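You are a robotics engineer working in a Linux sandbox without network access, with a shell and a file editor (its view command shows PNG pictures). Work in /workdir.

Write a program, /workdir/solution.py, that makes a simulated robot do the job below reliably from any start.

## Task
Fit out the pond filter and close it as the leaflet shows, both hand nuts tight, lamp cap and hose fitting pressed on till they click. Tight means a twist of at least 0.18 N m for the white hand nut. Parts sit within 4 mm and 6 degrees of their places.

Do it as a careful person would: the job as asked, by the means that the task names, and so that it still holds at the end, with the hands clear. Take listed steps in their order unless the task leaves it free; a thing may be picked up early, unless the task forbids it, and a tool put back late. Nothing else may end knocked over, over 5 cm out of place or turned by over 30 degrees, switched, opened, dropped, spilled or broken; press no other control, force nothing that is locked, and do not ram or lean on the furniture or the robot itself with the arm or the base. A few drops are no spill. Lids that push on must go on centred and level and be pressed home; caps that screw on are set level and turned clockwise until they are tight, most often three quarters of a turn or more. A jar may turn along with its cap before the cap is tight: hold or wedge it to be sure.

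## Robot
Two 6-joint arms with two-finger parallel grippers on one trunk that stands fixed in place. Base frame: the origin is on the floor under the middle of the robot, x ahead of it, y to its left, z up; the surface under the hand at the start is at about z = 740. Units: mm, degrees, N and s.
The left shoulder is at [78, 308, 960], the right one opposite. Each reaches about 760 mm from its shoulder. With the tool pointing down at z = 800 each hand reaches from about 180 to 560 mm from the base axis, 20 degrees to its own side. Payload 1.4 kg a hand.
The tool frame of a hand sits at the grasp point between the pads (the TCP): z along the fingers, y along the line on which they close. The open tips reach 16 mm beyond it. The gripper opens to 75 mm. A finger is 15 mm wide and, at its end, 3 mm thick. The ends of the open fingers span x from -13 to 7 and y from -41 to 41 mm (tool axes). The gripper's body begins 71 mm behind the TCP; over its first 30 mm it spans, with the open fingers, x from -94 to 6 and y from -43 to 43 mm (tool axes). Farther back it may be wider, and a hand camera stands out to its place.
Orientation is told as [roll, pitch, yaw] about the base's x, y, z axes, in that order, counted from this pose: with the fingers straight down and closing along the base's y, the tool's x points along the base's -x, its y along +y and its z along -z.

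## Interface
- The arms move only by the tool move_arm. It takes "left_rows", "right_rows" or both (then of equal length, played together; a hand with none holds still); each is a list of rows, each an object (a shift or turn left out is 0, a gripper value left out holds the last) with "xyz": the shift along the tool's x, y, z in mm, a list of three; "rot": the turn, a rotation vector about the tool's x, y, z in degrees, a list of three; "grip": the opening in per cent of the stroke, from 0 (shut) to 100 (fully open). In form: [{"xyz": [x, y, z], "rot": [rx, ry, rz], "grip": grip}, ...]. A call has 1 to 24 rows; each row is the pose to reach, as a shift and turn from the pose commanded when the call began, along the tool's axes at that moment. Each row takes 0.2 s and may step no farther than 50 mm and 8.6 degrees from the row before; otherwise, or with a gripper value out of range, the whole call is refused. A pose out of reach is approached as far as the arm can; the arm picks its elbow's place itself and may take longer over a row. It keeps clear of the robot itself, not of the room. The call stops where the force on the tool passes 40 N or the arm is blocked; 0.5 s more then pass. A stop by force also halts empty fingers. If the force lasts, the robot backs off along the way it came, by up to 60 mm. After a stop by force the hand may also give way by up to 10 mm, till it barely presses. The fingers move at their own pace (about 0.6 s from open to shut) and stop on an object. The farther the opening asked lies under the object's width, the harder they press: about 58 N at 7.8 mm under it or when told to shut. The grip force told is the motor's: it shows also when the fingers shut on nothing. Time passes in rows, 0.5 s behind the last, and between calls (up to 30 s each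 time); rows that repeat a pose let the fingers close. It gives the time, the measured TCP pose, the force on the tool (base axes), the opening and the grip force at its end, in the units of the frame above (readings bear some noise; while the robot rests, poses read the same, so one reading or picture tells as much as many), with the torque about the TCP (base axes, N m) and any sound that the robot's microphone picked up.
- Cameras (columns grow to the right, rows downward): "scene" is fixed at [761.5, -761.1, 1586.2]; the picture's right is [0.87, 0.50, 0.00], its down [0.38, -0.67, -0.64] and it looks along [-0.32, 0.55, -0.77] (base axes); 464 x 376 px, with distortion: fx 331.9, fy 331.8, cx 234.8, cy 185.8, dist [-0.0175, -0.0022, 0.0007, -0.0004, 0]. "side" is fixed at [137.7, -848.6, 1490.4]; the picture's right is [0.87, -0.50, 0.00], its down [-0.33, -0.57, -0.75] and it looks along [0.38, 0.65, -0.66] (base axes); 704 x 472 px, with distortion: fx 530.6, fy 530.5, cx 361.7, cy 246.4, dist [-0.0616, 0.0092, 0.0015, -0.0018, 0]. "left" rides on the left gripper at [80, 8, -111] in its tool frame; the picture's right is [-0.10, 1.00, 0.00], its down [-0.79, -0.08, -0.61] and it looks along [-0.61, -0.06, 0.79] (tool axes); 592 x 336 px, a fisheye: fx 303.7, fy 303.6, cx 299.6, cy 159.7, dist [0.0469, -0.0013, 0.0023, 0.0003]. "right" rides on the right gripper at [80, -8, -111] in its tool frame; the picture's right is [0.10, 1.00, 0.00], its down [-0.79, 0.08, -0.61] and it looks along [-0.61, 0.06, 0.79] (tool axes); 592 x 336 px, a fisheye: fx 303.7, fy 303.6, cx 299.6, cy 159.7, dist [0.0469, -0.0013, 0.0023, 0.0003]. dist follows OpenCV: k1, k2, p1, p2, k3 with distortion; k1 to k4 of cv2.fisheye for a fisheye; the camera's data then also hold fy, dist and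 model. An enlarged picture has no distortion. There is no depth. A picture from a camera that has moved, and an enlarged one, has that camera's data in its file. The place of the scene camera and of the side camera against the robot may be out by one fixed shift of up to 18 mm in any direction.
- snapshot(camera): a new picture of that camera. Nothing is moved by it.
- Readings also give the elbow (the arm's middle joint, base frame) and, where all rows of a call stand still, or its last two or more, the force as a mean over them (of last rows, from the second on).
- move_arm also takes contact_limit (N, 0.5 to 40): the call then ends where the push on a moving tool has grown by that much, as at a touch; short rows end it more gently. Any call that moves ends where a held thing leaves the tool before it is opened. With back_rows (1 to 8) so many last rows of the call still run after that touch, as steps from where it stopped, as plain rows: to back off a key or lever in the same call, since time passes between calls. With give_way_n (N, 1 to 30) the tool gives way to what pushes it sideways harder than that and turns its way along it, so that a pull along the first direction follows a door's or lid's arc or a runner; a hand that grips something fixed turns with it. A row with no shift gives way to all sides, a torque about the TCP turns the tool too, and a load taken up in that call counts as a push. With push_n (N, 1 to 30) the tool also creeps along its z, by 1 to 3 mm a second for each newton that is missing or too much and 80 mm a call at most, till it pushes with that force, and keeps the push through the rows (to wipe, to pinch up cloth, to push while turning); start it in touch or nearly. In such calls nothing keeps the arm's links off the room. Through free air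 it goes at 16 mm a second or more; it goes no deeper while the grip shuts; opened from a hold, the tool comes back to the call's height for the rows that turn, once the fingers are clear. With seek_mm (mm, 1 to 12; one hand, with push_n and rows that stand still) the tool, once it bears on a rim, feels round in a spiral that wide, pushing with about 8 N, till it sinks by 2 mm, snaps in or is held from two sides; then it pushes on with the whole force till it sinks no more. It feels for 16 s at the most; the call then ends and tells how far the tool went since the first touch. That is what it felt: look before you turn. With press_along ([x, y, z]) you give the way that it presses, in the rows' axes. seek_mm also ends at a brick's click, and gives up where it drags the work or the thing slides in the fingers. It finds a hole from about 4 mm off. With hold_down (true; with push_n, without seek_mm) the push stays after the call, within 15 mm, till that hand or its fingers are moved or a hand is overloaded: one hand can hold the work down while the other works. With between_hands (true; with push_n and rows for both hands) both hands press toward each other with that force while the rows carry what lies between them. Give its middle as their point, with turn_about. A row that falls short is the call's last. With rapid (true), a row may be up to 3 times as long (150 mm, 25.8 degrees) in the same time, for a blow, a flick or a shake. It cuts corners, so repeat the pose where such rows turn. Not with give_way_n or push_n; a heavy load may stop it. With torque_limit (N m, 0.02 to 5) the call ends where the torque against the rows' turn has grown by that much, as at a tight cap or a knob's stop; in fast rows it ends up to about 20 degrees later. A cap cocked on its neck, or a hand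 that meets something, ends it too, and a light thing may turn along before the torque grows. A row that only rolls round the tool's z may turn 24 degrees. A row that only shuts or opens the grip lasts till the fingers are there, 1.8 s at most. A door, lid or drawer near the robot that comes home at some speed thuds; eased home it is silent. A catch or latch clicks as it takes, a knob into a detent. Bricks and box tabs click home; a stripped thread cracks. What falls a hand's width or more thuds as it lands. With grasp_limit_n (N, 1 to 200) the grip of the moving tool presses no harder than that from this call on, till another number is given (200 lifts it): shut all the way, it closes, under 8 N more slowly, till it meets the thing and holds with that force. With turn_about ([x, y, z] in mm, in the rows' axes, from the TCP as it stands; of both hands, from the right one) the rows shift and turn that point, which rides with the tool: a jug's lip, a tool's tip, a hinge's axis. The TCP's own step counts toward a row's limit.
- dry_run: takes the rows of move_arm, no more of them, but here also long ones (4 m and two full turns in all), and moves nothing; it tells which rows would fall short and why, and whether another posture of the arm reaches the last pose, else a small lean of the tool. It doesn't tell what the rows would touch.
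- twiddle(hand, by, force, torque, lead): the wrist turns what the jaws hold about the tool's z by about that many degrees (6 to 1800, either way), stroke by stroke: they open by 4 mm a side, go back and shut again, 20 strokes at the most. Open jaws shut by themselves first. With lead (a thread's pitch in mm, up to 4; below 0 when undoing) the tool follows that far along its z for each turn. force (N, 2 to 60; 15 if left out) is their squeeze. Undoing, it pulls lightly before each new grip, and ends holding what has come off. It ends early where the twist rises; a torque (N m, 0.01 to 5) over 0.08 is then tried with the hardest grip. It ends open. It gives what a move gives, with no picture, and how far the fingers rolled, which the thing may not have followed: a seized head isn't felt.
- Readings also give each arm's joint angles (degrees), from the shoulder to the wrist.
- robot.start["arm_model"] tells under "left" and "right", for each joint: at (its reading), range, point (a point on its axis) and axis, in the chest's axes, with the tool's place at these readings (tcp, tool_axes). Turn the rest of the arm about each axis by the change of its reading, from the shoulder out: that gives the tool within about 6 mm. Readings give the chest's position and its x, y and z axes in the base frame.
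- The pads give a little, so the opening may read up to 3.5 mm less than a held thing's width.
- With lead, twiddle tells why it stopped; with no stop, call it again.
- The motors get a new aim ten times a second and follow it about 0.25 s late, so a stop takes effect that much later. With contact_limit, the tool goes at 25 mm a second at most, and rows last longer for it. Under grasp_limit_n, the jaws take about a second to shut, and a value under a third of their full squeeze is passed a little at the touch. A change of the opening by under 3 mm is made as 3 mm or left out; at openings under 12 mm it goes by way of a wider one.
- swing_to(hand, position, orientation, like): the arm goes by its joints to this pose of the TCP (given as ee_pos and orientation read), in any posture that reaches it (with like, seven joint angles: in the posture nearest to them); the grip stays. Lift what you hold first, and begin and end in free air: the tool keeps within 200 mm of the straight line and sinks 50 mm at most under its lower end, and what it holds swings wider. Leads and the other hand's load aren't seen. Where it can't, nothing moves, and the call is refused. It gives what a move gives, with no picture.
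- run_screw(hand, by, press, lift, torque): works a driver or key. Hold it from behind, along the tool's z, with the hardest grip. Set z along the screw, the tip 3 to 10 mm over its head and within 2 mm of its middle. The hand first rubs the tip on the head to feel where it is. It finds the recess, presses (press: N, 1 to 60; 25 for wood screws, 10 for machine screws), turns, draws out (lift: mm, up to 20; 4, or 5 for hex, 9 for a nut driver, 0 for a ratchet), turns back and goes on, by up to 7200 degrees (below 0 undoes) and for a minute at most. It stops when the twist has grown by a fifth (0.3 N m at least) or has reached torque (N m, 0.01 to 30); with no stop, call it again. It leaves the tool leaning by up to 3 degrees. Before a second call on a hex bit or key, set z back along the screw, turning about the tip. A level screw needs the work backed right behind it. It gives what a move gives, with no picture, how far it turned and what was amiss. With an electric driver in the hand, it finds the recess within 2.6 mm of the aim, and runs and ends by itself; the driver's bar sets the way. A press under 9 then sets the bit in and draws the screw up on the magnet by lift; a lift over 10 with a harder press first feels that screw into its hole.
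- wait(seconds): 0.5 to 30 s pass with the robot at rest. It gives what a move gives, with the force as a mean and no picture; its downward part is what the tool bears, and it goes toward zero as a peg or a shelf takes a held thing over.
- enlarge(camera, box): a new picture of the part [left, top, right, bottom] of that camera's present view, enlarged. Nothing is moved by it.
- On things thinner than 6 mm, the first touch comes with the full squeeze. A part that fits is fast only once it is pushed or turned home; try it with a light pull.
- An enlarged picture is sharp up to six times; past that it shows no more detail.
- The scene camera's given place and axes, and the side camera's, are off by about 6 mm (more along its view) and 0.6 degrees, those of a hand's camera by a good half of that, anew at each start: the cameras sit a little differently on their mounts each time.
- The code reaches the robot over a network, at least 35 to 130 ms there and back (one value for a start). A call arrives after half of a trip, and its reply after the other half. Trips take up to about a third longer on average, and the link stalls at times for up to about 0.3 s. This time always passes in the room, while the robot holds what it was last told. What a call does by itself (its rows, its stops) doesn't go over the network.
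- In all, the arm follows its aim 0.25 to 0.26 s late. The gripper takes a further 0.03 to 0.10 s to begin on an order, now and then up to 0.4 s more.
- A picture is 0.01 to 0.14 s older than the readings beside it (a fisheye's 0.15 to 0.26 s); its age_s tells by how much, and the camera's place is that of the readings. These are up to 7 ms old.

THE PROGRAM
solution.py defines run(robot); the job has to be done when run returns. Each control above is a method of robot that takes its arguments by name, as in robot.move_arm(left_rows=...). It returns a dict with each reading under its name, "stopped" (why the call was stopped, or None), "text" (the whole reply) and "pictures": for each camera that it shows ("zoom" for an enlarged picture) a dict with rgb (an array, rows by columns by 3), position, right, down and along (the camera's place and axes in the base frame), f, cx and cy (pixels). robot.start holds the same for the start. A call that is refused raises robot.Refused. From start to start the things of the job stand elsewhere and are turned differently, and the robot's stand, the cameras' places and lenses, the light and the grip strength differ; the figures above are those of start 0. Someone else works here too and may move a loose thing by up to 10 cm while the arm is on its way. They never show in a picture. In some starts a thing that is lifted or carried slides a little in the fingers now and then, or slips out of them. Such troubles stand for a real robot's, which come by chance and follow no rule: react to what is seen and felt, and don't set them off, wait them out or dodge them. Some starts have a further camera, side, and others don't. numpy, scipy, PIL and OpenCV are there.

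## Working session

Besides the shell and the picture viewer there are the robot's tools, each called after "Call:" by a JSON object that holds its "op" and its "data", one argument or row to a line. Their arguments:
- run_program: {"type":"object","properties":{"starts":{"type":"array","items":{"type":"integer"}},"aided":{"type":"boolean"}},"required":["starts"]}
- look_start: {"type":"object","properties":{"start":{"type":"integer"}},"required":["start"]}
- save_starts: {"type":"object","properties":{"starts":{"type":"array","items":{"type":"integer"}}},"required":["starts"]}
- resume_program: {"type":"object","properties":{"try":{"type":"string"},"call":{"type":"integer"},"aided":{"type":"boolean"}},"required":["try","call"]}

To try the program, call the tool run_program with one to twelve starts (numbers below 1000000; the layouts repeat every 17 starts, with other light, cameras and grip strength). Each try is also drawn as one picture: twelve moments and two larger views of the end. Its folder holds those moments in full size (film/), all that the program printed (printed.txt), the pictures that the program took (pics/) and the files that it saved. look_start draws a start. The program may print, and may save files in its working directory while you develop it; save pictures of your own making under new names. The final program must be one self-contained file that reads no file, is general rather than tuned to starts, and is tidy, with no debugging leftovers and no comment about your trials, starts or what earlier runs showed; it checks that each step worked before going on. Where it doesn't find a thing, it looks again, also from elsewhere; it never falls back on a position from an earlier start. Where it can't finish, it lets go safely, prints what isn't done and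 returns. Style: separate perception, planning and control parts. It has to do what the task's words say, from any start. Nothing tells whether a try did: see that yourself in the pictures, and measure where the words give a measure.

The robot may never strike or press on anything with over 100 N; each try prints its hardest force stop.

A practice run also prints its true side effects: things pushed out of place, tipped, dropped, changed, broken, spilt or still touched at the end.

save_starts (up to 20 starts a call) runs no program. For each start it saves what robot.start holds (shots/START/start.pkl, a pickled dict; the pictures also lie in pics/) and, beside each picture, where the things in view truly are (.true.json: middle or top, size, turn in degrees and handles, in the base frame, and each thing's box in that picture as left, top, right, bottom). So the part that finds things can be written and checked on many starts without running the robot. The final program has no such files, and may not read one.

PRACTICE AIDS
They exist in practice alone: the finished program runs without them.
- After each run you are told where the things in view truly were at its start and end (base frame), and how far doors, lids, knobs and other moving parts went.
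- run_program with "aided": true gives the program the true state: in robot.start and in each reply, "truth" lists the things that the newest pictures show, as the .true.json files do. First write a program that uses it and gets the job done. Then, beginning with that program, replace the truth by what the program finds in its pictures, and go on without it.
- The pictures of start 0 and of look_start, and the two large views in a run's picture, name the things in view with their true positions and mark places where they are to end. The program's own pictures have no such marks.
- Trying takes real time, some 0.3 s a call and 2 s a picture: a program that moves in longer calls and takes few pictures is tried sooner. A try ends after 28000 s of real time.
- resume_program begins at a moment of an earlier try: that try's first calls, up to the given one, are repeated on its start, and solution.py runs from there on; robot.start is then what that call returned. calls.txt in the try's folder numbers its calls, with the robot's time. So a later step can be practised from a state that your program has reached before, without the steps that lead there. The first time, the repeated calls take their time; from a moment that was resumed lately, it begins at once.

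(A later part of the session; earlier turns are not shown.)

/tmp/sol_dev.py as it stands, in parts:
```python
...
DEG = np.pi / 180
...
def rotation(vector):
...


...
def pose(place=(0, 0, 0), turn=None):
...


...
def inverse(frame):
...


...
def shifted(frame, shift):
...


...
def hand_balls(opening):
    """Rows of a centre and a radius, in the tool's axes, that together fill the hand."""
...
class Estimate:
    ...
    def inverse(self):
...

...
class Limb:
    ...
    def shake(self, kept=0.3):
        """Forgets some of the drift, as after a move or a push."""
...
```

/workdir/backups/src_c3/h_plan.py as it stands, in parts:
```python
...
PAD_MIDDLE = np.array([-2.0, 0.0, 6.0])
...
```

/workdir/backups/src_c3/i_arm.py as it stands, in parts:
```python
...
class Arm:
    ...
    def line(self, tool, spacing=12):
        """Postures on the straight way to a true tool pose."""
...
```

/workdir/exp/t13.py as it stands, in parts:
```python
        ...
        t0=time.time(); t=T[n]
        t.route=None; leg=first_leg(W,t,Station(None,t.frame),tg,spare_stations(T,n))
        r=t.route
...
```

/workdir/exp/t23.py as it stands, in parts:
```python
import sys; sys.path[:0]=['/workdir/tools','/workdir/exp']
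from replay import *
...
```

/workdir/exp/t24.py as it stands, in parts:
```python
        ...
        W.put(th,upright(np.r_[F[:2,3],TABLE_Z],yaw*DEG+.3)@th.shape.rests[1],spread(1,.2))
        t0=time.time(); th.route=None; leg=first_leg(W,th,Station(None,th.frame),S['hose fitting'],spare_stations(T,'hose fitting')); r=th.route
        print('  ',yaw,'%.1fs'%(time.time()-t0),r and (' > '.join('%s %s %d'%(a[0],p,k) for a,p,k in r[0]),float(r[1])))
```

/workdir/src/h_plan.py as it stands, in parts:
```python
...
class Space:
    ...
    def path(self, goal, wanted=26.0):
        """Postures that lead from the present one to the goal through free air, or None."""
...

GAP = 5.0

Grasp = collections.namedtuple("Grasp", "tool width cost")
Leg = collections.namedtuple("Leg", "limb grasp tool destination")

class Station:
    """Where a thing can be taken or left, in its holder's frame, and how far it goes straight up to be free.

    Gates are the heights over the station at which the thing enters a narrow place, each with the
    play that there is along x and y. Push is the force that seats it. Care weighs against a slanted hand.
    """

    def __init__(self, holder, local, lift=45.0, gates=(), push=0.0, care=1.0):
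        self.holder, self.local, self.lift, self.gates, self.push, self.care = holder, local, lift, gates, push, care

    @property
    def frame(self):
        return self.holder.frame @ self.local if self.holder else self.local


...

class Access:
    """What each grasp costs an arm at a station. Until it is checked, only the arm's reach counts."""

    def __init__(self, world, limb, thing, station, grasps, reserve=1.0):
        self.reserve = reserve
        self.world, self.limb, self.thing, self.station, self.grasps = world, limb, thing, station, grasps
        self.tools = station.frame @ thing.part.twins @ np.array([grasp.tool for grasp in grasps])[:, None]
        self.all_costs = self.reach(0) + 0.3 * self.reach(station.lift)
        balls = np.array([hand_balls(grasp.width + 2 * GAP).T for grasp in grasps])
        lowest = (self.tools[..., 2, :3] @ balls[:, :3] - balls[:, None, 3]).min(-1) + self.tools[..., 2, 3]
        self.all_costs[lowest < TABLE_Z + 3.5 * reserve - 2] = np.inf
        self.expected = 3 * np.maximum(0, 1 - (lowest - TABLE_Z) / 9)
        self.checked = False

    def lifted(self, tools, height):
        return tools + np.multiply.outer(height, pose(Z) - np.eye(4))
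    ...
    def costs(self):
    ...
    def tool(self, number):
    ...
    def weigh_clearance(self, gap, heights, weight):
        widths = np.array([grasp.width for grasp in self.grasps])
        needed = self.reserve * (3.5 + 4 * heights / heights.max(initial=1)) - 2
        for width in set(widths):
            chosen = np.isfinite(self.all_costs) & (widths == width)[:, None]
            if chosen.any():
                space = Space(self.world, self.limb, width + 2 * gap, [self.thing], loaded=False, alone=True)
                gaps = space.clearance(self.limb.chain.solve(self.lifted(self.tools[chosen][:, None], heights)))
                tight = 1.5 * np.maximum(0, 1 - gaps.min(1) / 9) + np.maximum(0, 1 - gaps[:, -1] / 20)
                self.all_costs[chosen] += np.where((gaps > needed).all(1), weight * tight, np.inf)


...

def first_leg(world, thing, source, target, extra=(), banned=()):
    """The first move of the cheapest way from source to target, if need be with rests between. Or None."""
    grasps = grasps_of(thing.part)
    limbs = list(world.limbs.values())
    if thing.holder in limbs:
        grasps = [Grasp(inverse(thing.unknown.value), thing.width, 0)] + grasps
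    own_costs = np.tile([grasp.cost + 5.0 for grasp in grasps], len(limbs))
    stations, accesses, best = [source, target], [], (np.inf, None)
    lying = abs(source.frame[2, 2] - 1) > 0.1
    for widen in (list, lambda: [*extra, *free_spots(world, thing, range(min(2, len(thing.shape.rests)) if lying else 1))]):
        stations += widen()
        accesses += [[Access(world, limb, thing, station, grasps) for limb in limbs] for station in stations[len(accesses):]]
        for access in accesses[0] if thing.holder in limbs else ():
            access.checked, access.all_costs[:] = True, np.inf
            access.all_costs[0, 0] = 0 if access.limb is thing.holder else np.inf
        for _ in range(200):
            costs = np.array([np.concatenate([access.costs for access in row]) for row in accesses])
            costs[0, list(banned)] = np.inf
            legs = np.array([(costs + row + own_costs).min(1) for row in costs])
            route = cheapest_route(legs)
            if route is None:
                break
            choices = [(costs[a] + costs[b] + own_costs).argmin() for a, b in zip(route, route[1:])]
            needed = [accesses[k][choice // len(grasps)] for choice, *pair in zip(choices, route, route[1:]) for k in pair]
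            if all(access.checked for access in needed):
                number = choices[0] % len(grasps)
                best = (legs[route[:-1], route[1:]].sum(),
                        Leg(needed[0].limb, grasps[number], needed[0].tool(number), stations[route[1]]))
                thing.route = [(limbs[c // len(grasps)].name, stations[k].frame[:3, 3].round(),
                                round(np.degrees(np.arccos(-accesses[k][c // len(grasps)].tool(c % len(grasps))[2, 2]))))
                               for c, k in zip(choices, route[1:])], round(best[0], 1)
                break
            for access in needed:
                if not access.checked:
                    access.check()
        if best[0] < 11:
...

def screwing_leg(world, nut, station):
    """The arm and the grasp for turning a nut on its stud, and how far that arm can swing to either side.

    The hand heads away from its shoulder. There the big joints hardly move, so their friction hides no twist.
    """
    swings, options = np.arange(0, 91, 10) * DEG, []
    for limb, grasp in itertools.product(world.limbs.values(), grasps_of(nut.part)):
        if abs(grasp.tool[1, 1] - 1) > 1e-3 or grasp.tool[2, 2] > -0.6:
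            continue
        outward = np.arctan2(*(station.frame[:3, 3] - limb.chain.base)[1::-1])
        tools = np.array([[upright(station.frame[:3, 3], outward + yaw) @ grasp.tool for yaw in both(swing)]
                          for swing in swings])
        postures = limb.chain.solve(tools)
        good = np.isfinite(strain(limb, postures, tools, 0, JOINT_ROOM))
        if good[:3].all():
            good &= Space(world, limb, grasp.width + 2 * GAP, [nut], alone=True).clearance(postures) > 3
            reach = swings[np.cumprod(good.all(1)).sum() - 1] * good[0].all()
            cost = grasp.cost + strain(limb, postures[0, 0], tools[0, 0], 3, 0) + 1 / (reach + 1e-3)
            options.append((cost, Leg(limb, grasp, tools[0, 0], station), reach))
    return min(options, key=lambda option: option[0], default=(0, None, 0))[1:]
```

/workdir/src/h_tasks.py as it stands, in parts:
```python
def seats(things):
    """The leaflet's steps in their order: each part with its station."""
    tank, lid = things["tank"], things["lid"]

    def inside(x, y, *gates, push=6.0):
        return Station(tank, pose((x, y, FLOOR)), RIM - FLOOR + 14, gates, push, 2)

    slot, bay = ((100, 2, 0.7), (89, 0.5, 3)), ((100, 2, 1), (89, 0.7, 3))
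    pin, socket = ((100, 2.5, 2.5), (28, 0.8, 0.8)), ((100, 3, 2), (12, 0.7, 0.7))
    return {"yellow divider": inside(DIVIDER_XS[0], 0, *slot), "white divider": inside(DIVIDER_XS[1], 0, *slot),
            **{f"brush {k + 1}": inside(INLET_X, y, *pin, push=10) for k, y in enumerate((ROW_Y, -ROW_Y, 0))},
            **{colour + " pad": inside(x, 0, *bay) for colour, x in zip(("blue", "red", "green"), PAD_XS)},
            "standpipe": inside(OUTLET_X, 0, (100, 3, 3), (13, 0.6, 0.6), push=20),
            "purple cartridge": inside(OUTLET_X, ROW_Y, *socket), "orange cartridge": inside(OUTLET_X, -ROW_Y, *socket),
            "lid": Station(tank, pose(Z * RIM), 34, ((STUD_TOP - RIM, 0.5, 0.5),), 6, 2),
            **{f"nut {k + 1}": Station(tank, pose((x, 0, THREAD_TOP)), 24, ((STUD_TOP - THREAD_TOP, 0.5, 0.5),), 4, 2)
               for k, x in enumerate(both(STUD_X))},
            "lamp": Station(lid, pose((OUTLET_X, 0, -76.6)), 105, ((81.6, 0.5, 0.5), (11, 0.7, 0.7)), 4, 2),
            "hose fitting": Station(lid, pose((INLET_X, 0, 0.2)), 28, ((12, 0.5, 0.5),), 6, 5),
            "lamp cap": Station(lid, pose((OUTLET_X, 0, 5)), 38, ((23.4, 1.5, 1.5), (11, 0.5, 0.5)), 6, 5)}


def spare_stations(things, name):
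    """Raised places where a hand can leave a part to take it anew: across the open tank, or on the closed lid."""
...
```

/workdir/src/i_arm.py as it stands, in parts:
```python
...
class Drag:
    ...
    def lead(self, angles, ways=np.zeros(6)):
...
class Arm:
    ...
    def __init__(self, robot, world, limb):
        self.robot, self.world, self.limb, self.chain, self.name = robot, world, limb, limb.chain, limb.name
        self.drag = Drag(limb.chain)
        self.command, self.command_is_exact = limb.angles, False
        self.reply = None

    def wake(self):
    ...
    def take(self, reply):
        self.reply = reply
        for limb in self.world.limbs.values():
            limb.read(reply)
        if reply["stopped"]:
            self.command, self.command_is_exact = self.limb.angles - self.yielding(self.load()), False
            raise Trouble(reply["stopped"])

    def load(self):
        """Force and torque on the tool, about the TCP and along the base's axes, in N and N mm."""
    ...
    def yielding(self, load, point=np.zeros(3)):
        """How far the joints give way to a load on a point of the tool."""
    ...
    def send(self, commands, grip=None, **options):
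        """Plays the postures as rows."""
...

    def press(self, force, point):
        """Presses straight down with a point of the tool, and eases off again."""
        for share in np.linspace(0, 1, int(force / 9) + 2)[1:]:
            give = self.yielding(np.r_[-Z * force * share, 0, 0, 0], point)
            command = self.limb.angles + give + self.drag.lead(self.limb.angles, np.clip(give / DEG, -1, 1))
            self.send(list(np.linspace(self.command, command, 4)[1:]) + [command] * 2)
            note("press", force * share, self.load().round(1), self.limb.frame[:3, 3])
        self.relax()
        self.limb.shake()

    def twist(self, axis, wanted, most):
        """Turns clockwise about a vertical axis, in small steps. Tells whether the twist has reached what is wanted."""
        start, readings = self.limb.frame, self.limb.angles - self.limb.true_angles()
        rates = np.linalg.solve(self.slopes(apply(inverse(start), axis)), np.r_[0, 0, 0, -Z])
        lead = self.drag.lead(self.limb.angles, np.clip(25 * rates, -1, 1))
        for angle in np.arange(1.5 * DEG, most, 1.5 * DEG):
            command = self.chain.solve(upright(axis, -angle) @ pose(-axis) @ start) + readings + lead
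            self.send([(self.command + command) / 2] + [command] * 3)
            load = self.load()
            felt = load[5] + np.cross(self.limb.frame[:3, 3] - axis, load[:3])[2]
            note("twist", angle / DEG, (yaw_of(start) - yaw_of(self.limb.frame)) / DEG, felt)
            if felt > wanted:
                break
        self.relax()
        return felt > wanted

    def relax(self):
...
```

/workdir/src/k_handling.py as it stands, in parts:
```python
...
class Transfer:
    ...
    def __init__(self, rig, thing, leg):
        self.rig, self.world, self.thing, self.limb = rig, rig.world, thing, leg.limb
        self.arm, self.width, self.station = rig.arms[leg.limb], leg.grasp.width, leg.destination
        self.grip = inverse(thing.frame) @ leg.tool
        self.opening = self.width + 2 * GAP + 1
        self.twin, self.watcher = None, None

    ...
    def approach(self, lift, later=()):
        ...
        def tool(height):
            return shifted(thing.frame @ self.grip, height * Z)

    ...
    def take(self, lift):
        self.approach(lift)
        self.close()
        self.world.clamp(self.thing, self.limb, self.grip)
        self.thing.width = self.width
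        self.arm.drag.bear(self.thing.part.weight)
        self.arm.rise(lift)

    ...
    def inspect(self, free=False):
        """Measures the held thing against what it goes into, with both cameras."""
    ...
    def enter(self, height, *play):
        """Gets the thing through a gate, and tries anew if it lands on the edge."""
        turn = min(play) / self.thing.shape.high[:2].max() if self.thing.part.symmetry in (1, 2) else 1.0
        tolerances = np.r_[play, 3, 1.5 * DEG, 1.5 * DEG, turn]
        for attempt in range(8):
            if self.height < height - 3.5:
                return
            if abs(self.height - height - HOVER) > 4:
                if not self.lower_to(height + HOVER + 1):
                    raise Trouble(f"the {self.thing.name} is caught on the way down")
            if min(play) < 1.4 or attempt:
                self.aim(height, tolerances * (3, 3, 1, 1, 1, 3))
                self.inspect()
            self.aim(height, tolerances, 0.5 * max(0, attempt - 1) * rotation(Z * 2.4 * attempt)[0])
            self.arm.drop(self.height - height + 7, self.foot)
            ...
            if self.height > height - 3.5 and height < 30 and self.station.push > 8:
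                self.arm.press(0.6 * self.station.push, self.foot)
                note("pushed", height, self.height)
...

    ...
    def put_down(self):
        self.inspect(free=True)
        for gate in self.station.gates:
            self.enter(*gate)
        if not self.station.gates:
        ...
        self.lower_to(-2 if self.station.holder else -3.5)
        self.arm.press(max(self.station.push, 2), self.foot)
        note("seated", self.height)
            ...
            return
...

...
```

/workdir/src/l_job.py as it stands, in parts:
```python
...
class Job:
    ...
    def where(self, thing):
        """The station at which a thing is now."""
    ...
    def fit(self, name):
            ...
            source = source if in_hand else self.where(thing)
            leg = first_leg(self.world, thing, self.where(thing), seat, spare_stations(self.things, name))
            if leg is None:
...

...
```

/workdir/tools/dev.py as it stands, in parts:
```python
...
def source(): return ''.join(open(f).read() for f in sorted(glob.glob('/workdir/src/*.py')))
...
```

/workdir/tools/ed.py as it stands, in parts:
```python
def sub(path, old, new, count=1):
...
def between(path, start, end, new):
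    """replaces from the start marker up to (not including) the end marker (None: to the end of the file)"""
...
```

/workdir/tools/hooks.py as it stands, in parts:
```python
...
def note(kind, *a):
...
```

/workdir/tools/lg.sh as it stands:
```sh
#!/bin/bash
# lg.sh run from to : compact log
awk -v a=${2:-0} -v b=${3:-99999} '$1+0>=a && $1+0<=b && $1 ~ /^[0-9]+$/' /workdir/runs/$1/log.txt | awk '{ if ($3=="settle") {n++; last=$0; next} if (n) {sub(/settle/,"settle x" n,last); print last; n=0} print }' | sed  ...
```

```bash
cd /workdir; cat > /tmp/e.py <<'E'
import sys; sys.path.insert(0,'/workdir/tools')
from ed import *
# swivel
sub('h_plan.py','''GAP = 5.0
''','''GAP, SWIVEL_ROOM = 5.0, 18
''')
sub('h_plan.py','''"limb grasp tool destination")''','''"limb grasp tool destination swivel", defaults=[0.0])''')
sub('h_plan.py','''class Access:
    """What each grasp costs an arm at a station. Until it is checked, only the arm's reach counts."""

    def __init__(self, world, limb, thing, station, grasps, reserve=1.0):
        self.reserve = reserve
        self.world, self.limb, self.thing, self.station, self.grasps = world, limb, thing, station, grasps
        self.tools = station.frame @ thing.part.twins @ np.array([grasp.tool for grasp in grasps])[:, None]
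''','''def swivelled(tools, angle):
    """Hand poses turned about the vertical through their pads."""
    result = tools @ pose(PAD_MIDDLE)
    result[..., :3, :3] = rotation(Z * angle) @ result[..., :3, :3]
    return result @ pose(-PAD_MIDDLE)


class Access:
    """What each grasp costs an arm at a station. Until it is checked, only the arm's reach and the table count.

    With a swivel the hand comes askew, and its closing fingers turn the thing into line.
    """

    def __init__(self, world, limb, thing, station, grasps, reserve=1.0, swivel=0.0):
        self.world, self.limb, self.station, self.reserve = world, limb, station, reserve
        self.ignored = [] if swivel else [thing]
        self.widths = np.array([grasp.width + SWIVEL_ROOM * bool(swivel) for grasp in grasps])
        tools = station.frame @ thing.part.twins @ np.array([grasp.tool for grasp in grasps])[:, None]
        self.tools = swivelled(tools, swivel)
''')
sub('h_plan.py','hand_balls(grasp.width + 2 * GAP).T for grasp in grasps','hand_balls(width + 2 * GAP).T for width in self.widths')
sub('h_plan.py','''        widths = np.array([grasp.width for grasp in self.grasps])
        needed''','''        needed''')
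sub('h_plan.py','''        for width in set(widths):
            chosen = np.isfinite(self.all_costs) & (widths == width)[:, None]''','''        for width in set(self.widths):
            chosen = np.isfinite(self.all_costs) & (self.widths == width)[:, None]''')
sub('h_plan.py','width + 2 * gap, [self.thing], loaded','width + 2 * gap, self.ignored, loaded')
sub('h_plan.py','def first_leg(world, thing, source, target, extra=(), banned=()):','def first_leg(world, thing, source, target, extra=(), swivel=0.0):')
sub('h_plan.py','''        accesses += [[Access(world, limb, thing, station, grasps) for limb in limbs] for station in stations[len(accesses):]]
''','''        accesses += [[Access(world, limb, thing, station, grasps, 1, swivel * (station is source)) for limb in limbs]
                     for station in stations[len(accesses):]]
''')
sub('h_plan.py','''            costs[0, list(banned)] = np.inf
''','')
sub('h_plan.py','needed[0].tool(number), stations[route[1]]))','needed[0].tool(number), stations[route[1]], swivel))')
sub('h_plan.py','''def screwing_leg(''','''def next_leg(world, thing, source, target):
    """The first move toward the target, with the hand in line with the thing if it can get there so. Or None."""
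    extra = spare_stations(world.things, thing.name)
    swivels = np.array([0, 20, -20, 35, -35] if source.holder is None and thing.holder is None else [0]) * DEG
    return next(filter(None, (first_leg(world, thing, source, target, extra, swivel) for swivel in swivels)), None)


def screwing_leg(''')
sub('l_job.py','first_leg(self.world, thing, self.where(thing), seat, spare_stations(self.things, name))','next_leg(self.world, thing, self.where(thing), seat)')
sub('k_handling.py','''        self.grip = inverse(thing.frame) @ leg.tool
        self.opening = self.width + 2 * GAP + 1
''','''        self.grip, self.swivel = inverse(thing.frame) @ swivelled(leg.tool, -leg.swivel), leg.swivel
        self.opening = self.width + 2 * GAP + 1 + SWIVEL_ROOM * bool(leg.swivel)
''')
sub('k_handling.py','return shifted(thing.frame @ self.grip, height * Z)','return shifted(swivelled(thing.frame @ self.grip, self.swivel), height * Z)')
sub('k_handling.py','''        self.thing.width = self.width
''','''        self.thing.width, self.opening = self.width, self.width + 2 * GAP + 1
''')
sub('/workdir/exp/t24.py',"first_leg(W,th,Station(None,th.frame),S['hose fitting'],spare_stations(T,'hose fitting'));","next_leg(W,th,Station(None,th.frame),S['hose fitting']);")
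sub('/workdir/exp/t24.py',"r and (","leg and round(leg.swivel/DEG),r and (")
sub('/workdir/exp/t13.py',"first_leg(W,t,Station(None,t.frame),tg,spare_stations(T,n))","next_leg(W,t,Station(None,t.frame),tg)")
# click
sub('h_plan.py','''Push is the force that seats it. Care weighs against a slanted hand.
    """

    def __init__(self, holder, local, lift=45.0, gates=(), push=0.0, care=1.0):
        self.holder, self.local, self.lift, self.gates, self.push, self.care = holder, local, lift, gates, push, care
''','''Push is the force that seats it, or the most that a click may take.
    Care weighs against a slanted hand.
    """

    def __init__(self, holder, local, lift=45.0, gates=(), push=0.0, care=1.0, clicks=False):
        self.holder, self.local, self.lift, self.gates = holder, local, lift, gates
        self.push, self.care, self.clicks = push, care, clicks
''')
sub('h_tasks.py','28, ((12, 0.5, 0.5),), 6, 5)','28, ((12, 0.5, 0.5),), 42, 5, True)')
sub('h_tasks.py','(11, 0.5, 0.5)), 6, 5)}','(11, 0.5, 0.5)), 42, 5, True)}')
sub('i_arm.py','''        self.reply = None
''','''        self.reply, self.clicked = None, False
''')
sub('i_arm.py','''        self.reply = reply
''','''        self.reply = reply
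        self.clicked |= "click" in reply["text"].lower()
''')
between('i_arm.py','    def press(','    def twist(','''    def press(self, force, point, for_click=False):
        """Presses straight down with a point of the tool, harder step by step, and eases off again."""
        for share in np.linspace(0, 1, int(force / (4 if for_click else 9)) + 2)[1:]:
            if for_click and (self.clicked or self.load()[2] > 34):
                break
            give = self.yielding(np.r_[-Z * force * share, 0, 0, 0], point)
            command = self.limb.angles + give + self.drag.lead(self.limb.angles, np.clip(give / DEG, -1, 1))
            self.send(list(np.linspace(self.command, command, 4)[1:]) + [command] * 2)
            note("press", force * share, self.load().round(1), self.limb.frame[:3, 3])
        self.relax()
        self.limb.shake()

''')
sub('k_handling.py','self.arm.press(0.6 * self.station.push, self.foot)','self.arm.press(min(0.6 * self.station.push, 12), self.foot)')
sub('k_handling.py','''        self.inspect(free=True)
        for gate''','''        self.inspect(free=True)
        self.arm.clicked = False
        for gate''')
sub('k_handling.py','self.arm.press(max(self.station.push, 2), self.foot)','self.arm.press(max(self.station.push, 2), self.foot, self.station.clicks)')
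E
python /tmp/e.py; time python exp/t24.py 4; tools/build.sh tools/hooks.py; echo '{"state":{"5":"/workdir/runs/027_start5/state_1043.pkl"}}' > dev.json
```

```text
== start 4 [465.  25.] -87 [646. -68.]
   0 15.6s 35 ('r [298. 147. 760.] 48 > l [428.  85. 853.] 67 > l [461. 120. 848.] 7', 34.1)
   90 12.1s None None
   180 17.1s 35 ('r [ 260. -138.  760.] 35 > r [428.  85. 853.] 67 > l [461. 120. 848.] 7', 33.1)
   270 15.2s None None
real	1m0.923s
user	1m15.708s
sys	0m0.921s
```

Call:
{"op": "resume_program", "data": {
  "try": "027_start5",
  "call": 1043
}}

```text
start 5: the program ran to its end; ended at 2268 s after 108 calls; force stops 0; side effects: none; picture: runs/028_start5/film.png
truly, at the start (base frame, mm): filter tank middle [420.0, 50.0, 804.0], turned -90.0 degrees; yellow divider middle [233.0, 17.0, 792.0], turned -9.0 degrees; white divider middle [277.0, 10.0, 792.0], turned -9.0 degrees; grey standpipe middle [343.0, 283.0, 784.0], turned -109.0 degrees; orange cartridge middle [526.0, 537.0, 786.0], turned -107.0 degrees; purple cartridge middle [235.0, 265.0, 786.0], turned -137.0 degrees; blue filter pad middle [499.0, 343.0, 787.0], turned -59.0 degrees; red filter pad middle [561.0, 123.0, 787.0], turned -168.0 degrees; green filter pad middle [405.0, 513.0, 787.0], turned -88.0 degrees; black filter brush middle [609.0, 432.0, 786.0], turned -51.0 degrees; black filter brush middle [236.0, 390.0, 786.0], turned 140.0 degrees; black filter brush middle [390.0, 384.0, 786.0], turned -164.0 degrees; green filter lid middle [410.0, -222.0, 755.0], turned 0.0 degrees; ultraviolet lamp middle [237.0, -95.0, 801.0], turned -99.0 degrees; white hand nut middle [392.0, -347.0, 749.0], turned -115.0 degrees; white hand nut middle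 [637.0, -291.0, 749.0], turned -148.0 degrees
truly, at the end (base frame, mm): filter tank middle [420.0, 50.0, 804.0], turned -90.0 degrees; black filter brush middle [420.0, 145.0, 794.0], turned 33.0 degrees; green filter lid middle [419.0, 49.0, 863.0], turned -90.0 degrees; ultraviolet lamp middle [418.0, -35.0, 826.0], turned -16.0 degrees; white hand nut middle [419.0, -92.0, 862.0], turned -90.0 degrees; white hand nut middle [421.0, 192.0, 862.0], turned -135.0 degrees; purple lamp cap middle [419.0, -35.0, 869.0], turned 121.0 degrees; yellow hose fitting middle [419.0, 144.0, 873.0], turned -135.0 degrees; wooden parts stand middle [249.0, -16.0, 757.0], turned -99.0 degrees; leaflet middle [726.0, 78.0, 873.0], turned -91.0 degrees
done 17 calls 1151 cpu 27
```

```bash
cd /workdir; tools/lg.sh 028_start5 1043 1200 150 | grep -v "track . \(tank\|lid\)" | cut -c1-190
```

```text
1043 0 == BEGIN hose fitting cpu 1
1043 0 leg ([('right', ([376., 104., 852.]), 75), ('left', ([412., 137., 847.]), 0)], (18.2))
1046 2093 track r hose fitting sup 0.86 mer 0.86 n 331 [-1.1 0.7 -1. ] [-0.4 0.3 0. ]
1048 2095 track r hose fitting sup 0.84 mer 0.84 n 339 [-0.1 0.5 -0.3] [0.1 0.1 0.1]
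1048 2095 settle x1 [-0.1 0.1 -0.2 -0.1 0.1 -0.1]
1050 2098 track r hose fitting sup 0.77 mer 0.77 n 358 [ 0.2 -0.3 -0.3] [-0.1 0.1 -0. ]
1053 2104 settle x4 [ 0.2 -0.4 -0.5 -0.3 -0.3 -0.5]
1054 2105 shut 20.2 23
1059 2122 track r hose fitting sup 0.53 mer 0.43 n 183 [ 1. 0.2 -0.2] [-0.3 -0.6 0. ]
1060 2122 track l hose fitting sup 0.76 mer 0.76 n 147 [-3.6 -1.4 -0.2] [-0.9 0.6 -0. ]
1060 2122 inspect hose fitting [ 3. -2.5 26.8] [-0.1 -1.5 0.4] sd [0.3 0.4 0.3] [0.3 0.2 0.7] grip [ 0.8 -0.5 -1.8 0.2 0.9 -0.8]
1061 2126 settle x1 [ 0.1 -0.4 -0.6 0.2 0.4 0.1]
1063 2129 press 2.0 [ -0.9 -1.1 3.5 60. -50. 10. ] [374.4 102.9 884.3]
1064 2130 seated 1.7
1065 2130 track r hose fitting sup 0.17 mer 0.06 n 83 [ 0.2 0.2 -0.9] [-0.3 -0.6 0. ]
1066 2130 track l hose fitting sup 0.75 mer 0.75 n 143 [-0.8 -0.9 -0.8] [-0. 0.1 -0. ]
1066 2130 inspect hose fitting [-1.2 3.5 0.3] [ 0.1 0.5 -0. ] sd [0.3 0.4 0.2] [0.2 0.2 0.7] grip [ 1.3 -0.8 -1.9 0.3 0.9 -0.9]
1070 2136 track r hose fitting sup 0.92 mer 0.92 n 105 [ 4.3 1.8 -1.2] [-0. 0.7 0. ]
1071 2136 track l hose fitting sup 0.84 mer 0.84 n 166 [-1.8 1.8 1.2] [-0.5 -0.4 0. ]
1071 2136 left hose fitting [-5. 3. 0.6] [ 0.3 -0.2 0.1] sd [0.3 0.4 0.3] [0.3 0.2 1.3] grip 
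1071 2136 leg ([('left', ([411., 136., 847.]), 0)], (5.0))
1076 2150 track l hose fitting sup 0.83 mer 0.83 n 250 [-0.6 -1.6 -0.5] [ 0.7 0.3 -0. ]
1078 2152 track l hose fitting sup 0.83 mer 0.83 n 249 [ 0. -0. -0.2] [ 0.2 0. -0. ]
1078 2152 settle x1 [-0.2 -0.3 -0.4 0. 0.2 0. ]
1080 2155 track l hose fitting sup 0.81 mer 0.81 n 248 [-0.8 -0.5 0.3] [ 0.1 0. -0.1]
1080 2155 settle x1 [-0.9 0.8 -1. 0.1 0.2 0. ]
1081 2157 shut 19.7 23
1085 2166 track l hose fitting sup 0.85 mer 0.85 n 171 [ 0.1 0.1 -0.2] [ 0.1 -0.2 0. ]
1086 2166 track r hose fitting sup 0.69 mer 0.69 n 87 [ 0.1 -0.3 -0.5] [-0.1 -0.1 -0. ]
1086 2166 inspect hose fitting [ 2.1 0.7 26.2] [ 0.3 0.3 -0.5] sd [0.2 0.2 0.2] [0.2 0.2 0.7] grip [ 1.3 -0.1 1.9 -0.3 0.5 -0. ]
1087 2169 settle x1 [-0. 0.4 -0.3 0.4 -0.2 0. ]
1088 2169 track l hose fitting sup 0.83 mer 0.83 n 169 [-0.1 0.2 0. ] [ 0.3 0.1 -0. ]
1089 2169 track r hose fitting sup 0.75 mer 0.75 n 91 [-0. -0.4 -0.3] [-0.2 -0.1 -0. ]
1089 2169 inspect hose fitting [ 2. 0.6 18.5] [ 0.2 0. -0.3] sd [0.2 0.2 0.2] [0.2 0.1 0.7] grip [ 1.3 -0.1 2. -0.3 0.6 -0. ]
1090 2171 settle x2 [ 0.5 -0.7 -0.2 0.4 -0.3 0. ]
1091 2173 dropped 12 6.87
1093 2177 press 3.82 [ -1.2 1.3 5.2 20. 80. -20. ] [411.1 135.2 889.1]
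1094 2179 press 7.64 [ 2.1 -0.3 11.6 10. 80. 40. ] [411.2 135.3 888.5]
1095 2180 press 11.45 [ 2. -0.2 15.4 10. 100. -30. ] [411. 135. 887.5]
1096 2182 reply None ['heard: snap']
1096 2182 press 15.27 [ 2.5 -0.5 20.2 -20. 150. 0. ] [411.4 135.4 886.4]
1097 2184 press 19.09 [ 1.5 -0.6 23.3 50. 90. 30. ] [411.7 135.3 885.6]
1098 2185 press 22.91 [ 0.6 -0. 25.8 20. 70. -30. ] [410.2 135.7 884. ]
1099 2187 press 26.73 [ 0.9 -0.4 28.5 150. 130. 40. ] [410. 135.9 877.4]
1100 2188 press 30.55 [ 2.4 -0.9 33.6 160. 140. 70. ] [409.5 136. 873. ]
1101 2190 press 34.36 [ 1.1 -0. 38.7 150. 200. 50. ] [409.5 136. 872.2]
1102 2192 seated -6.78
1103 2192 track l hose fitting sup 0.50 mer 0.50 n 164 [ 0. -0.9 0.4] [-0.2 -0. 0. ]
1104 2192 track r hose fitting sup 0.49 mer 0.49 n 80 [0.3 0.1 0.8] [ 0. -0. -0.]
1104 2192 inspect hose fitting [-0.1 -0.1 -5.9] [-0.2 0.4 -0. ] sd [0.2 0.2 0.3] [0.2 0.1 0.7] grip [ 1.3 -0.1 2. -0.3 0.6 -0. ]
1108 2197 track l hose fitting sup 0.88 mer 0.88 n 186 [-0.2 -0.1 5.3] [ 0.5 0.1 -0. ]
1109 2197 track r hose fitting sup 0.88 mer 0.88 n 88 [ 0.3 -0.1 0.6] [-0.7 -0.8 -0. ]
1109 2197 left hose fitting [-0.1 0.1 0.4] [ 0.4 0.7 -0.1] sd [0.5 0.3 0.3] [0.2 0.3 1.3] grip 
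1109 2197 == BEGIN lamp cap cpu 23
1109 2197 leg ([('right', ([408., -43., 852.]), 0)], (6.0))
1113 2205 track r lamp cap sup 0.80 mer 0.80 n 190 [-1.3 -4.8 0.4] [-0.7 -0.2 -0.3]
1115 2207 track r lamp cap sup 0.79 mer 0.79 n 201 [-0.6 -2. 0.4] [-0.3 -0. -0.1]
1115 2207 settle x1 [-0.2 -0.6 0.4 -0.1 -0. -0. ]
1117 2210 track r lamp cap sup 0.86 mer 0.86 n 210 [-0.5 -1.2 -0.3] [ 0. 0. -0.1]
1118 2212 settle x2 [-0. -0.2 0.5 0.1 -0.1 -0. ]
1119 2213 shut 38.9 40
1125 2231 track r lamp cap sup 0.86 mer 0.86 n 159 [0.1 0.2 0.1] [-0. -0.3 -0. ]
1126 2231 track l lamp cap sup 0.92 mer 0.80 n 66 [-0.2 0.1 0. ] [-0.1 0.4 -0. ]
1126 2231 inspect lamp cap [ 2.2 -1.1 36.3] [-0.5 -0.1 -0.5] sd [0.2 0.2 0.2] [0.2 0.2 0.7] grip [ 0.2 0.2 -0.9 0.1 -0.2 0. ]
1128 2236 settle x2 [-0.5 -0.3 -0.1 0.5 0.5 0. ]
1129 2238 dropped 23.4 14.71
1130 2240 settle x2 [ 1. 0. -0.1 0.5 0.5 0. ]
1131 2240 track r lamp cap sup 0.90 mer 0.90 n 136 [-0.2 0.1 0.1] [0.1 0.4 0. ]
1132 2240 track l lamp cap sup 0.79 mer 0.60 n 77 [-0. 0.2 -0. ] [-0. -0.1 -0. ]
1132 2240 inspect lamp cap [-1.4 1.1 17.1] [-0.3 -0.7 -8.2] sd [0.2 0.2 0.2] [0.2 0.2 0.7] grip [ 0.2 0.2 -0.9 0. 0.2 0. ]
1132 2240 settle x1 [ 0.9 -0.4 -0. 0.6 0.9 0.1]
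1133 2243 dropped 11 6.62
1135 2247 press 3.82 [-3. -2.8 4. 0. 70. 0. ] [407.9 -43.6 876.6]
1136 2249 press 7.64 [ -0.4 -0.4 10.1 -70. 100. 0. ] [407.9 -43.3 875.5]
1137 2250 press 11.45 [ -0.3 0.2 14.2 -50. 130. 10. ] [408.1 -42.9 874.5]
1138 2252 reply None ['heard: snap']
1138 2252 press 15.27 [ -1. -0.7 17.9 -100. 230. -20. ] [407.3 -42.5 872.7]
1139 2254 press 19.09 [ -0.7 -0.5 22.2 -130. 190. -30. ] [407.5 -42.4 871.8]
1140 2255 press 22.91 [ -1.1 -0.1 24.5 -160. 80. 20. ] [406.4 -42.4 866.1]
1141 2257 press 26.73 [ -1. -0.5 27.9 -60. -60. 0. ] [405.8 -42. 860.1]
1142 2259 press 30.55 [ -0.7 0.3 32.3 -70. -160. -10. ] [405.2 -42.4 855.4]
1143 2260 press 34.36 [ -3.1 -1.9 35.9 -70. -190. -10. ] [404.8 -42. 854.1]
1144 2262 seated -9.04
1145 2262 track r lamp cap sup 0.28 mer 0.28 n 114 [-0.7 0.2 -0.1] [-0. -0.2 0. ]
1146 2262 track l lamp cap sup 0.07 mer 0.03 n 31 [-0.2 0.1 0.4] [-0. 0. -0.]
1146 2262 inspect lamp cap [-0.6 0. -8.1] [-0.5 0.1 -0.4] sd [0.2 0.2 0.2] [0.2 0.3 0.7] grip [ 0.2 0.2 -0.9 0. 0.2 0. ]
1150 2267 track r lamp cap sup 0.35 mer 0.35 n 118 [-0.5 -0.6 1.1] [-0.1 -0.4 -0. ]
1151 2267 track l lamp cap sup 0.53 mer 0.53 n 78 [-0.1 -0.2 0.4] [-0.3 0.4 -0. ]
1151 2267 left lamp cap [ 0.5 -0.4 -7.3] [-0.5 -0.1 -0.4] sd [0.8 0.7 0.8] [0.5 0.6 0.9] grip 
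```

```bash
cd /workdir; grep -h " left " runs/01[3-6]*/log.txt runs/027*/log.txt | sed 's/sd.*//' | awk '{$1="";$2="";print}' | cut -c1-90 | tail -48 | paste - - ; grep -h "trouble\|review" runs/0*/log.txt | cut -c1-150 | tail -20
```

```text
  left yellow divider [ 0.1 -0.6 0.5] [-0.1 -0. -0.2]	  left white divider [-0.9 -2. 0.9] [0.2 0.2 0. ]
  left brush 1 [-1. -1.3 1.3] [-1.3 1.4 -0.4]	  left yellow divider [ 0.5 -0.9 -0.1] [-1. 0.2 0.2]
  left white divider [ 0.6 -6.6 8.9] [ 1.1 -0.2 -0.1]	  left yellow divider [-0.8 1.1 1.5] [-0. -0. -0.]
  left yellow divider [ 0.2 0.9 -2.2] [-1.2 2.1 -0. ]	  reply stopped in row 5 (right hand): the held thing left the tool; the commanded pose is
  in row 5 (right hand): the held thing left the tool; the commanded pose is now the measu	  left yellow divider [ 0.1 -0.5 1.6] [-0. 0.3 -0.1]
  left white divider [ 0.5 -0.1 1.4] [-0. 0.3 -0.1]	  left brush 1 [-0.8 0.3 0.6] [-0.1 -0.6 0.7]
  left brush 2 [-1.2 -0.4 0.5] [-0.6 2.2 0.3]	  left brush 3 [-0.3 0.5 0.8] [ 0.1 -0.2 0.1]
  left blue pad [ 2.2 -1.8 0.9] [-0.2 -1.3 -0.2]	  left blue pad [-0.5 1.1 1.4] [0. 0.6 0.1]
  left red pad [-0.1 0.4 1.1] [0. 1.9 0.1]	  left green pad [-0.8 0.5 1.9] [ 0.3 -0.2 0. ]
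  left green pad [ 0.4 -0.8 1.2] [0.1 1. 0.1]	  left standpipe [ 0.4 -0.1 2.5] [-0.7 -0.3 0. ]
  left standpipe [-1.5 -0.1 0.8] [-0.6 1. -0. ]	  left purple cartridge [-1.3 -0. 0.3] [-0.3 -0. -0.3]
  left purple cartridge [0.7 0.3 1.6] [ 0.3 -0.6 -0. ]	  left orange cartridge [-0.4 -0.4 0.6] [-0.2 -0.1 -0.2]
  left orange cartridge [-0.7 -0.7 1.6] [-0.1 -0.1 -0.2]	  left lid [-0.1 1.3 -0.2] [ 0.1 -0.6 -0. ]
  left lid [ 0.2 -0.3 -0.4] [-0. 0. 0.1]	  left yellow divider [0.2 1. 1.5] [-0.2 0. 0. ]
  left white divider [ 0.7 -1.8 3.4] [ 0. -0.3 -0. ]	  left brush 1 [0.3 0.9 0.9] [ 0.3 -0.5 0.5]
  left brush 2 [-0.6 -1.1 1. ] [-0.7 0.2 -0. ]	  left brush 3 [-0.8 0.2 1.2] [0.2 0.3 0.3]
  left blue pad [1.7 1.3 2.1] [-0. -1. -0.3]	  left red pad [1.8 0.8 2.4] [-0.2 1.9 0.6]
  left green pad [-0.9 0.6 3.5] [-0. 4.2 0.6]	  left standpipe [1.2 1.1 0.1] [ 0.5 -1.5 -0.2]
  left purple cartridge [-0.4 0.2 1.6] [-0.1 0.1 0.2]	  left orange cartridge [-0.9 -1. 2.3] [-0.1 1.4 0.1]
  left lid [ 3.1 4.8 -0.5] [-0. -0. -0.2]	  left lid [ 0.5 -0.5 -0.8] [0. 0. 0.]
  left nut 1 [ 0.1 -0. 1.4] [ 0.1 -0.2 -0.1]	  leg left 90.0 0.0
  left nut 1 [ 0.4 -0.2 1.4] [ -0.4 -0.4 109.1]	  left nut 2 [ 0.6 -1.2 -0.3] [-0.2 -0.3 0.4]
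  left nut 2 [ 1.1 -0.6 3.4] [-0. -0.9 65. ]	  left lamp [0.8 0.5 2.4] [ 0.9 -0.8 -0.4]
 603   985   trouble there is no free way
```

```bash
cd /workdir; for r in 016_start0 016_start5; do awk '/BEGIN brush 1/,/BEGIN brush 2/' runs/$r/log.txt | grep "dropped\|press\|pushed\|seated\|shut" | cut -c1-100; awk '/BEGIN standpipe/,/BEGIN orange/' runs/$r/log.txt | grep "dropped\|press\|pushed\|seated\|shut" | cut -c1-100; done; free -m
```

```text
 112   193   shut 13.9 15 35.3
 120   214   dropped 100 95.33
 128   226   dropped 28 25.35
 129   228   press 6.0 [   2.9   -1.6    2.7   20.  -290.    20. ] [583.5  15.  840.4]
 130   229   pushed 28 6.47
 132   232   press 5.0 [  1.   -0.9   7.3  80.  120.  -30. ] [583.9  14.5 836. ]
 133   234   press 10.0 [  1.   -0.6  13.2  60.   70.  -20. ] [582.7  15.4 834. ]
 134   235   seated 1.33
 399   650   shut 28.4 30 39.2
 408   669   press 2.0 [  1.1  -0.9   4.1 -40.   30.  -30. ] [393.9  26.7 827.6]
 409   670   seated 1.99
 424   692   shut 28.4 30 39.1
 431   708   dropped 100 92.05
 439   721   dropped 13 7.8
 441   725   press 6.67 [ 1.  -0.2  9.6 50.  80.  20. ] [ 488.3 -145.2  828.9]
 442   727   press 13.33 [ -2.3  -1.6  15.5 130.   40.   40. ] [ 487.6 -144.6  827.7]
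 443   729   press 20.0 [ -2.4  -1.6  23.3 150.  120.   30. ] [ 487.4 -144.8  826.4]
 444   730   seated 0.48
 460   751   shut 15.1 16 36.6
 469   771   press 2.0 [ -0.9   1.1   2.5 -60.  -60.   50. ] [394.2 100.6 828.8]
 470   772   seated 0.6
 485   794   shut 15.1 16 37.9
 493   812   dropped 100 91.8
 500   823   dropped 12 5.62
 502   827   press 6.0 [  -1.6   -0.5    7.1  -70.  -150.    20. ] [ 530.5 -156.8  834.7]
 503   828   seated 0.92
 156   279   shut 13.9 15 33.5
 166   306   dropped 100 92.81
 177   324   dropped 28 23.99
 179   328   press 5.0 [ -1.6   1.3   8.2 -50.   70.   10. ] [458.4 136.9 835.7]
 180   329   press 10.0 [  -0.4    1.4   14.5 -140.   150.   -10. ] [458.  136.5 834.7]
 181   330   seated 1.56
 397   669   shut 28.7 30 34.4
 406   692   dropped 100 94.89
 414   705   dropped 13 9.99
 415   707   press 6.0 [  1.8  -1.4   6.7 -90.    0.   40. ] [408.8 -38.4 829.5]
 416   708   press 12.0 [   2.4   -1.2   17.5 -190.   -90.    10. ] [408.6 -37.8 827.7]
 417   710   pushed 13 0.5
 419   713   press 6.67 [  2.4  -2.2  10.3  60.  130.    0. ] [409.6 -38.  829. ]
 420   715   press 13.33 [  2.7  -2.3  18.  -10.  110.    0. ] [409.1 -37.6 827.3]
 421   716   press 20.0 [  -1.3    1.1   23.1 -110.    10.    10. ] [407.8 -36.7 825.2]
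 422   718   seated 0.08
 442   748   shut 15.0 16 37.9
 452   772   dropped 100 91.41
 460   786   dropped 12 9.31
 467   796   dropped 12 11.09
 474   806   dropped 12 10.4
 480   814   dropped 12 7.76
 482   818   press 6.0 [  -0.8   -0.6    6.4   10.  -190.    40. ] [446.9 -44.9 837.2]
 483   819   seated 0.42
               total        used        free      shared  buff/cache   available
Mem:            3984         328        3691          13         177        3656
Swap:              0           0           0
```

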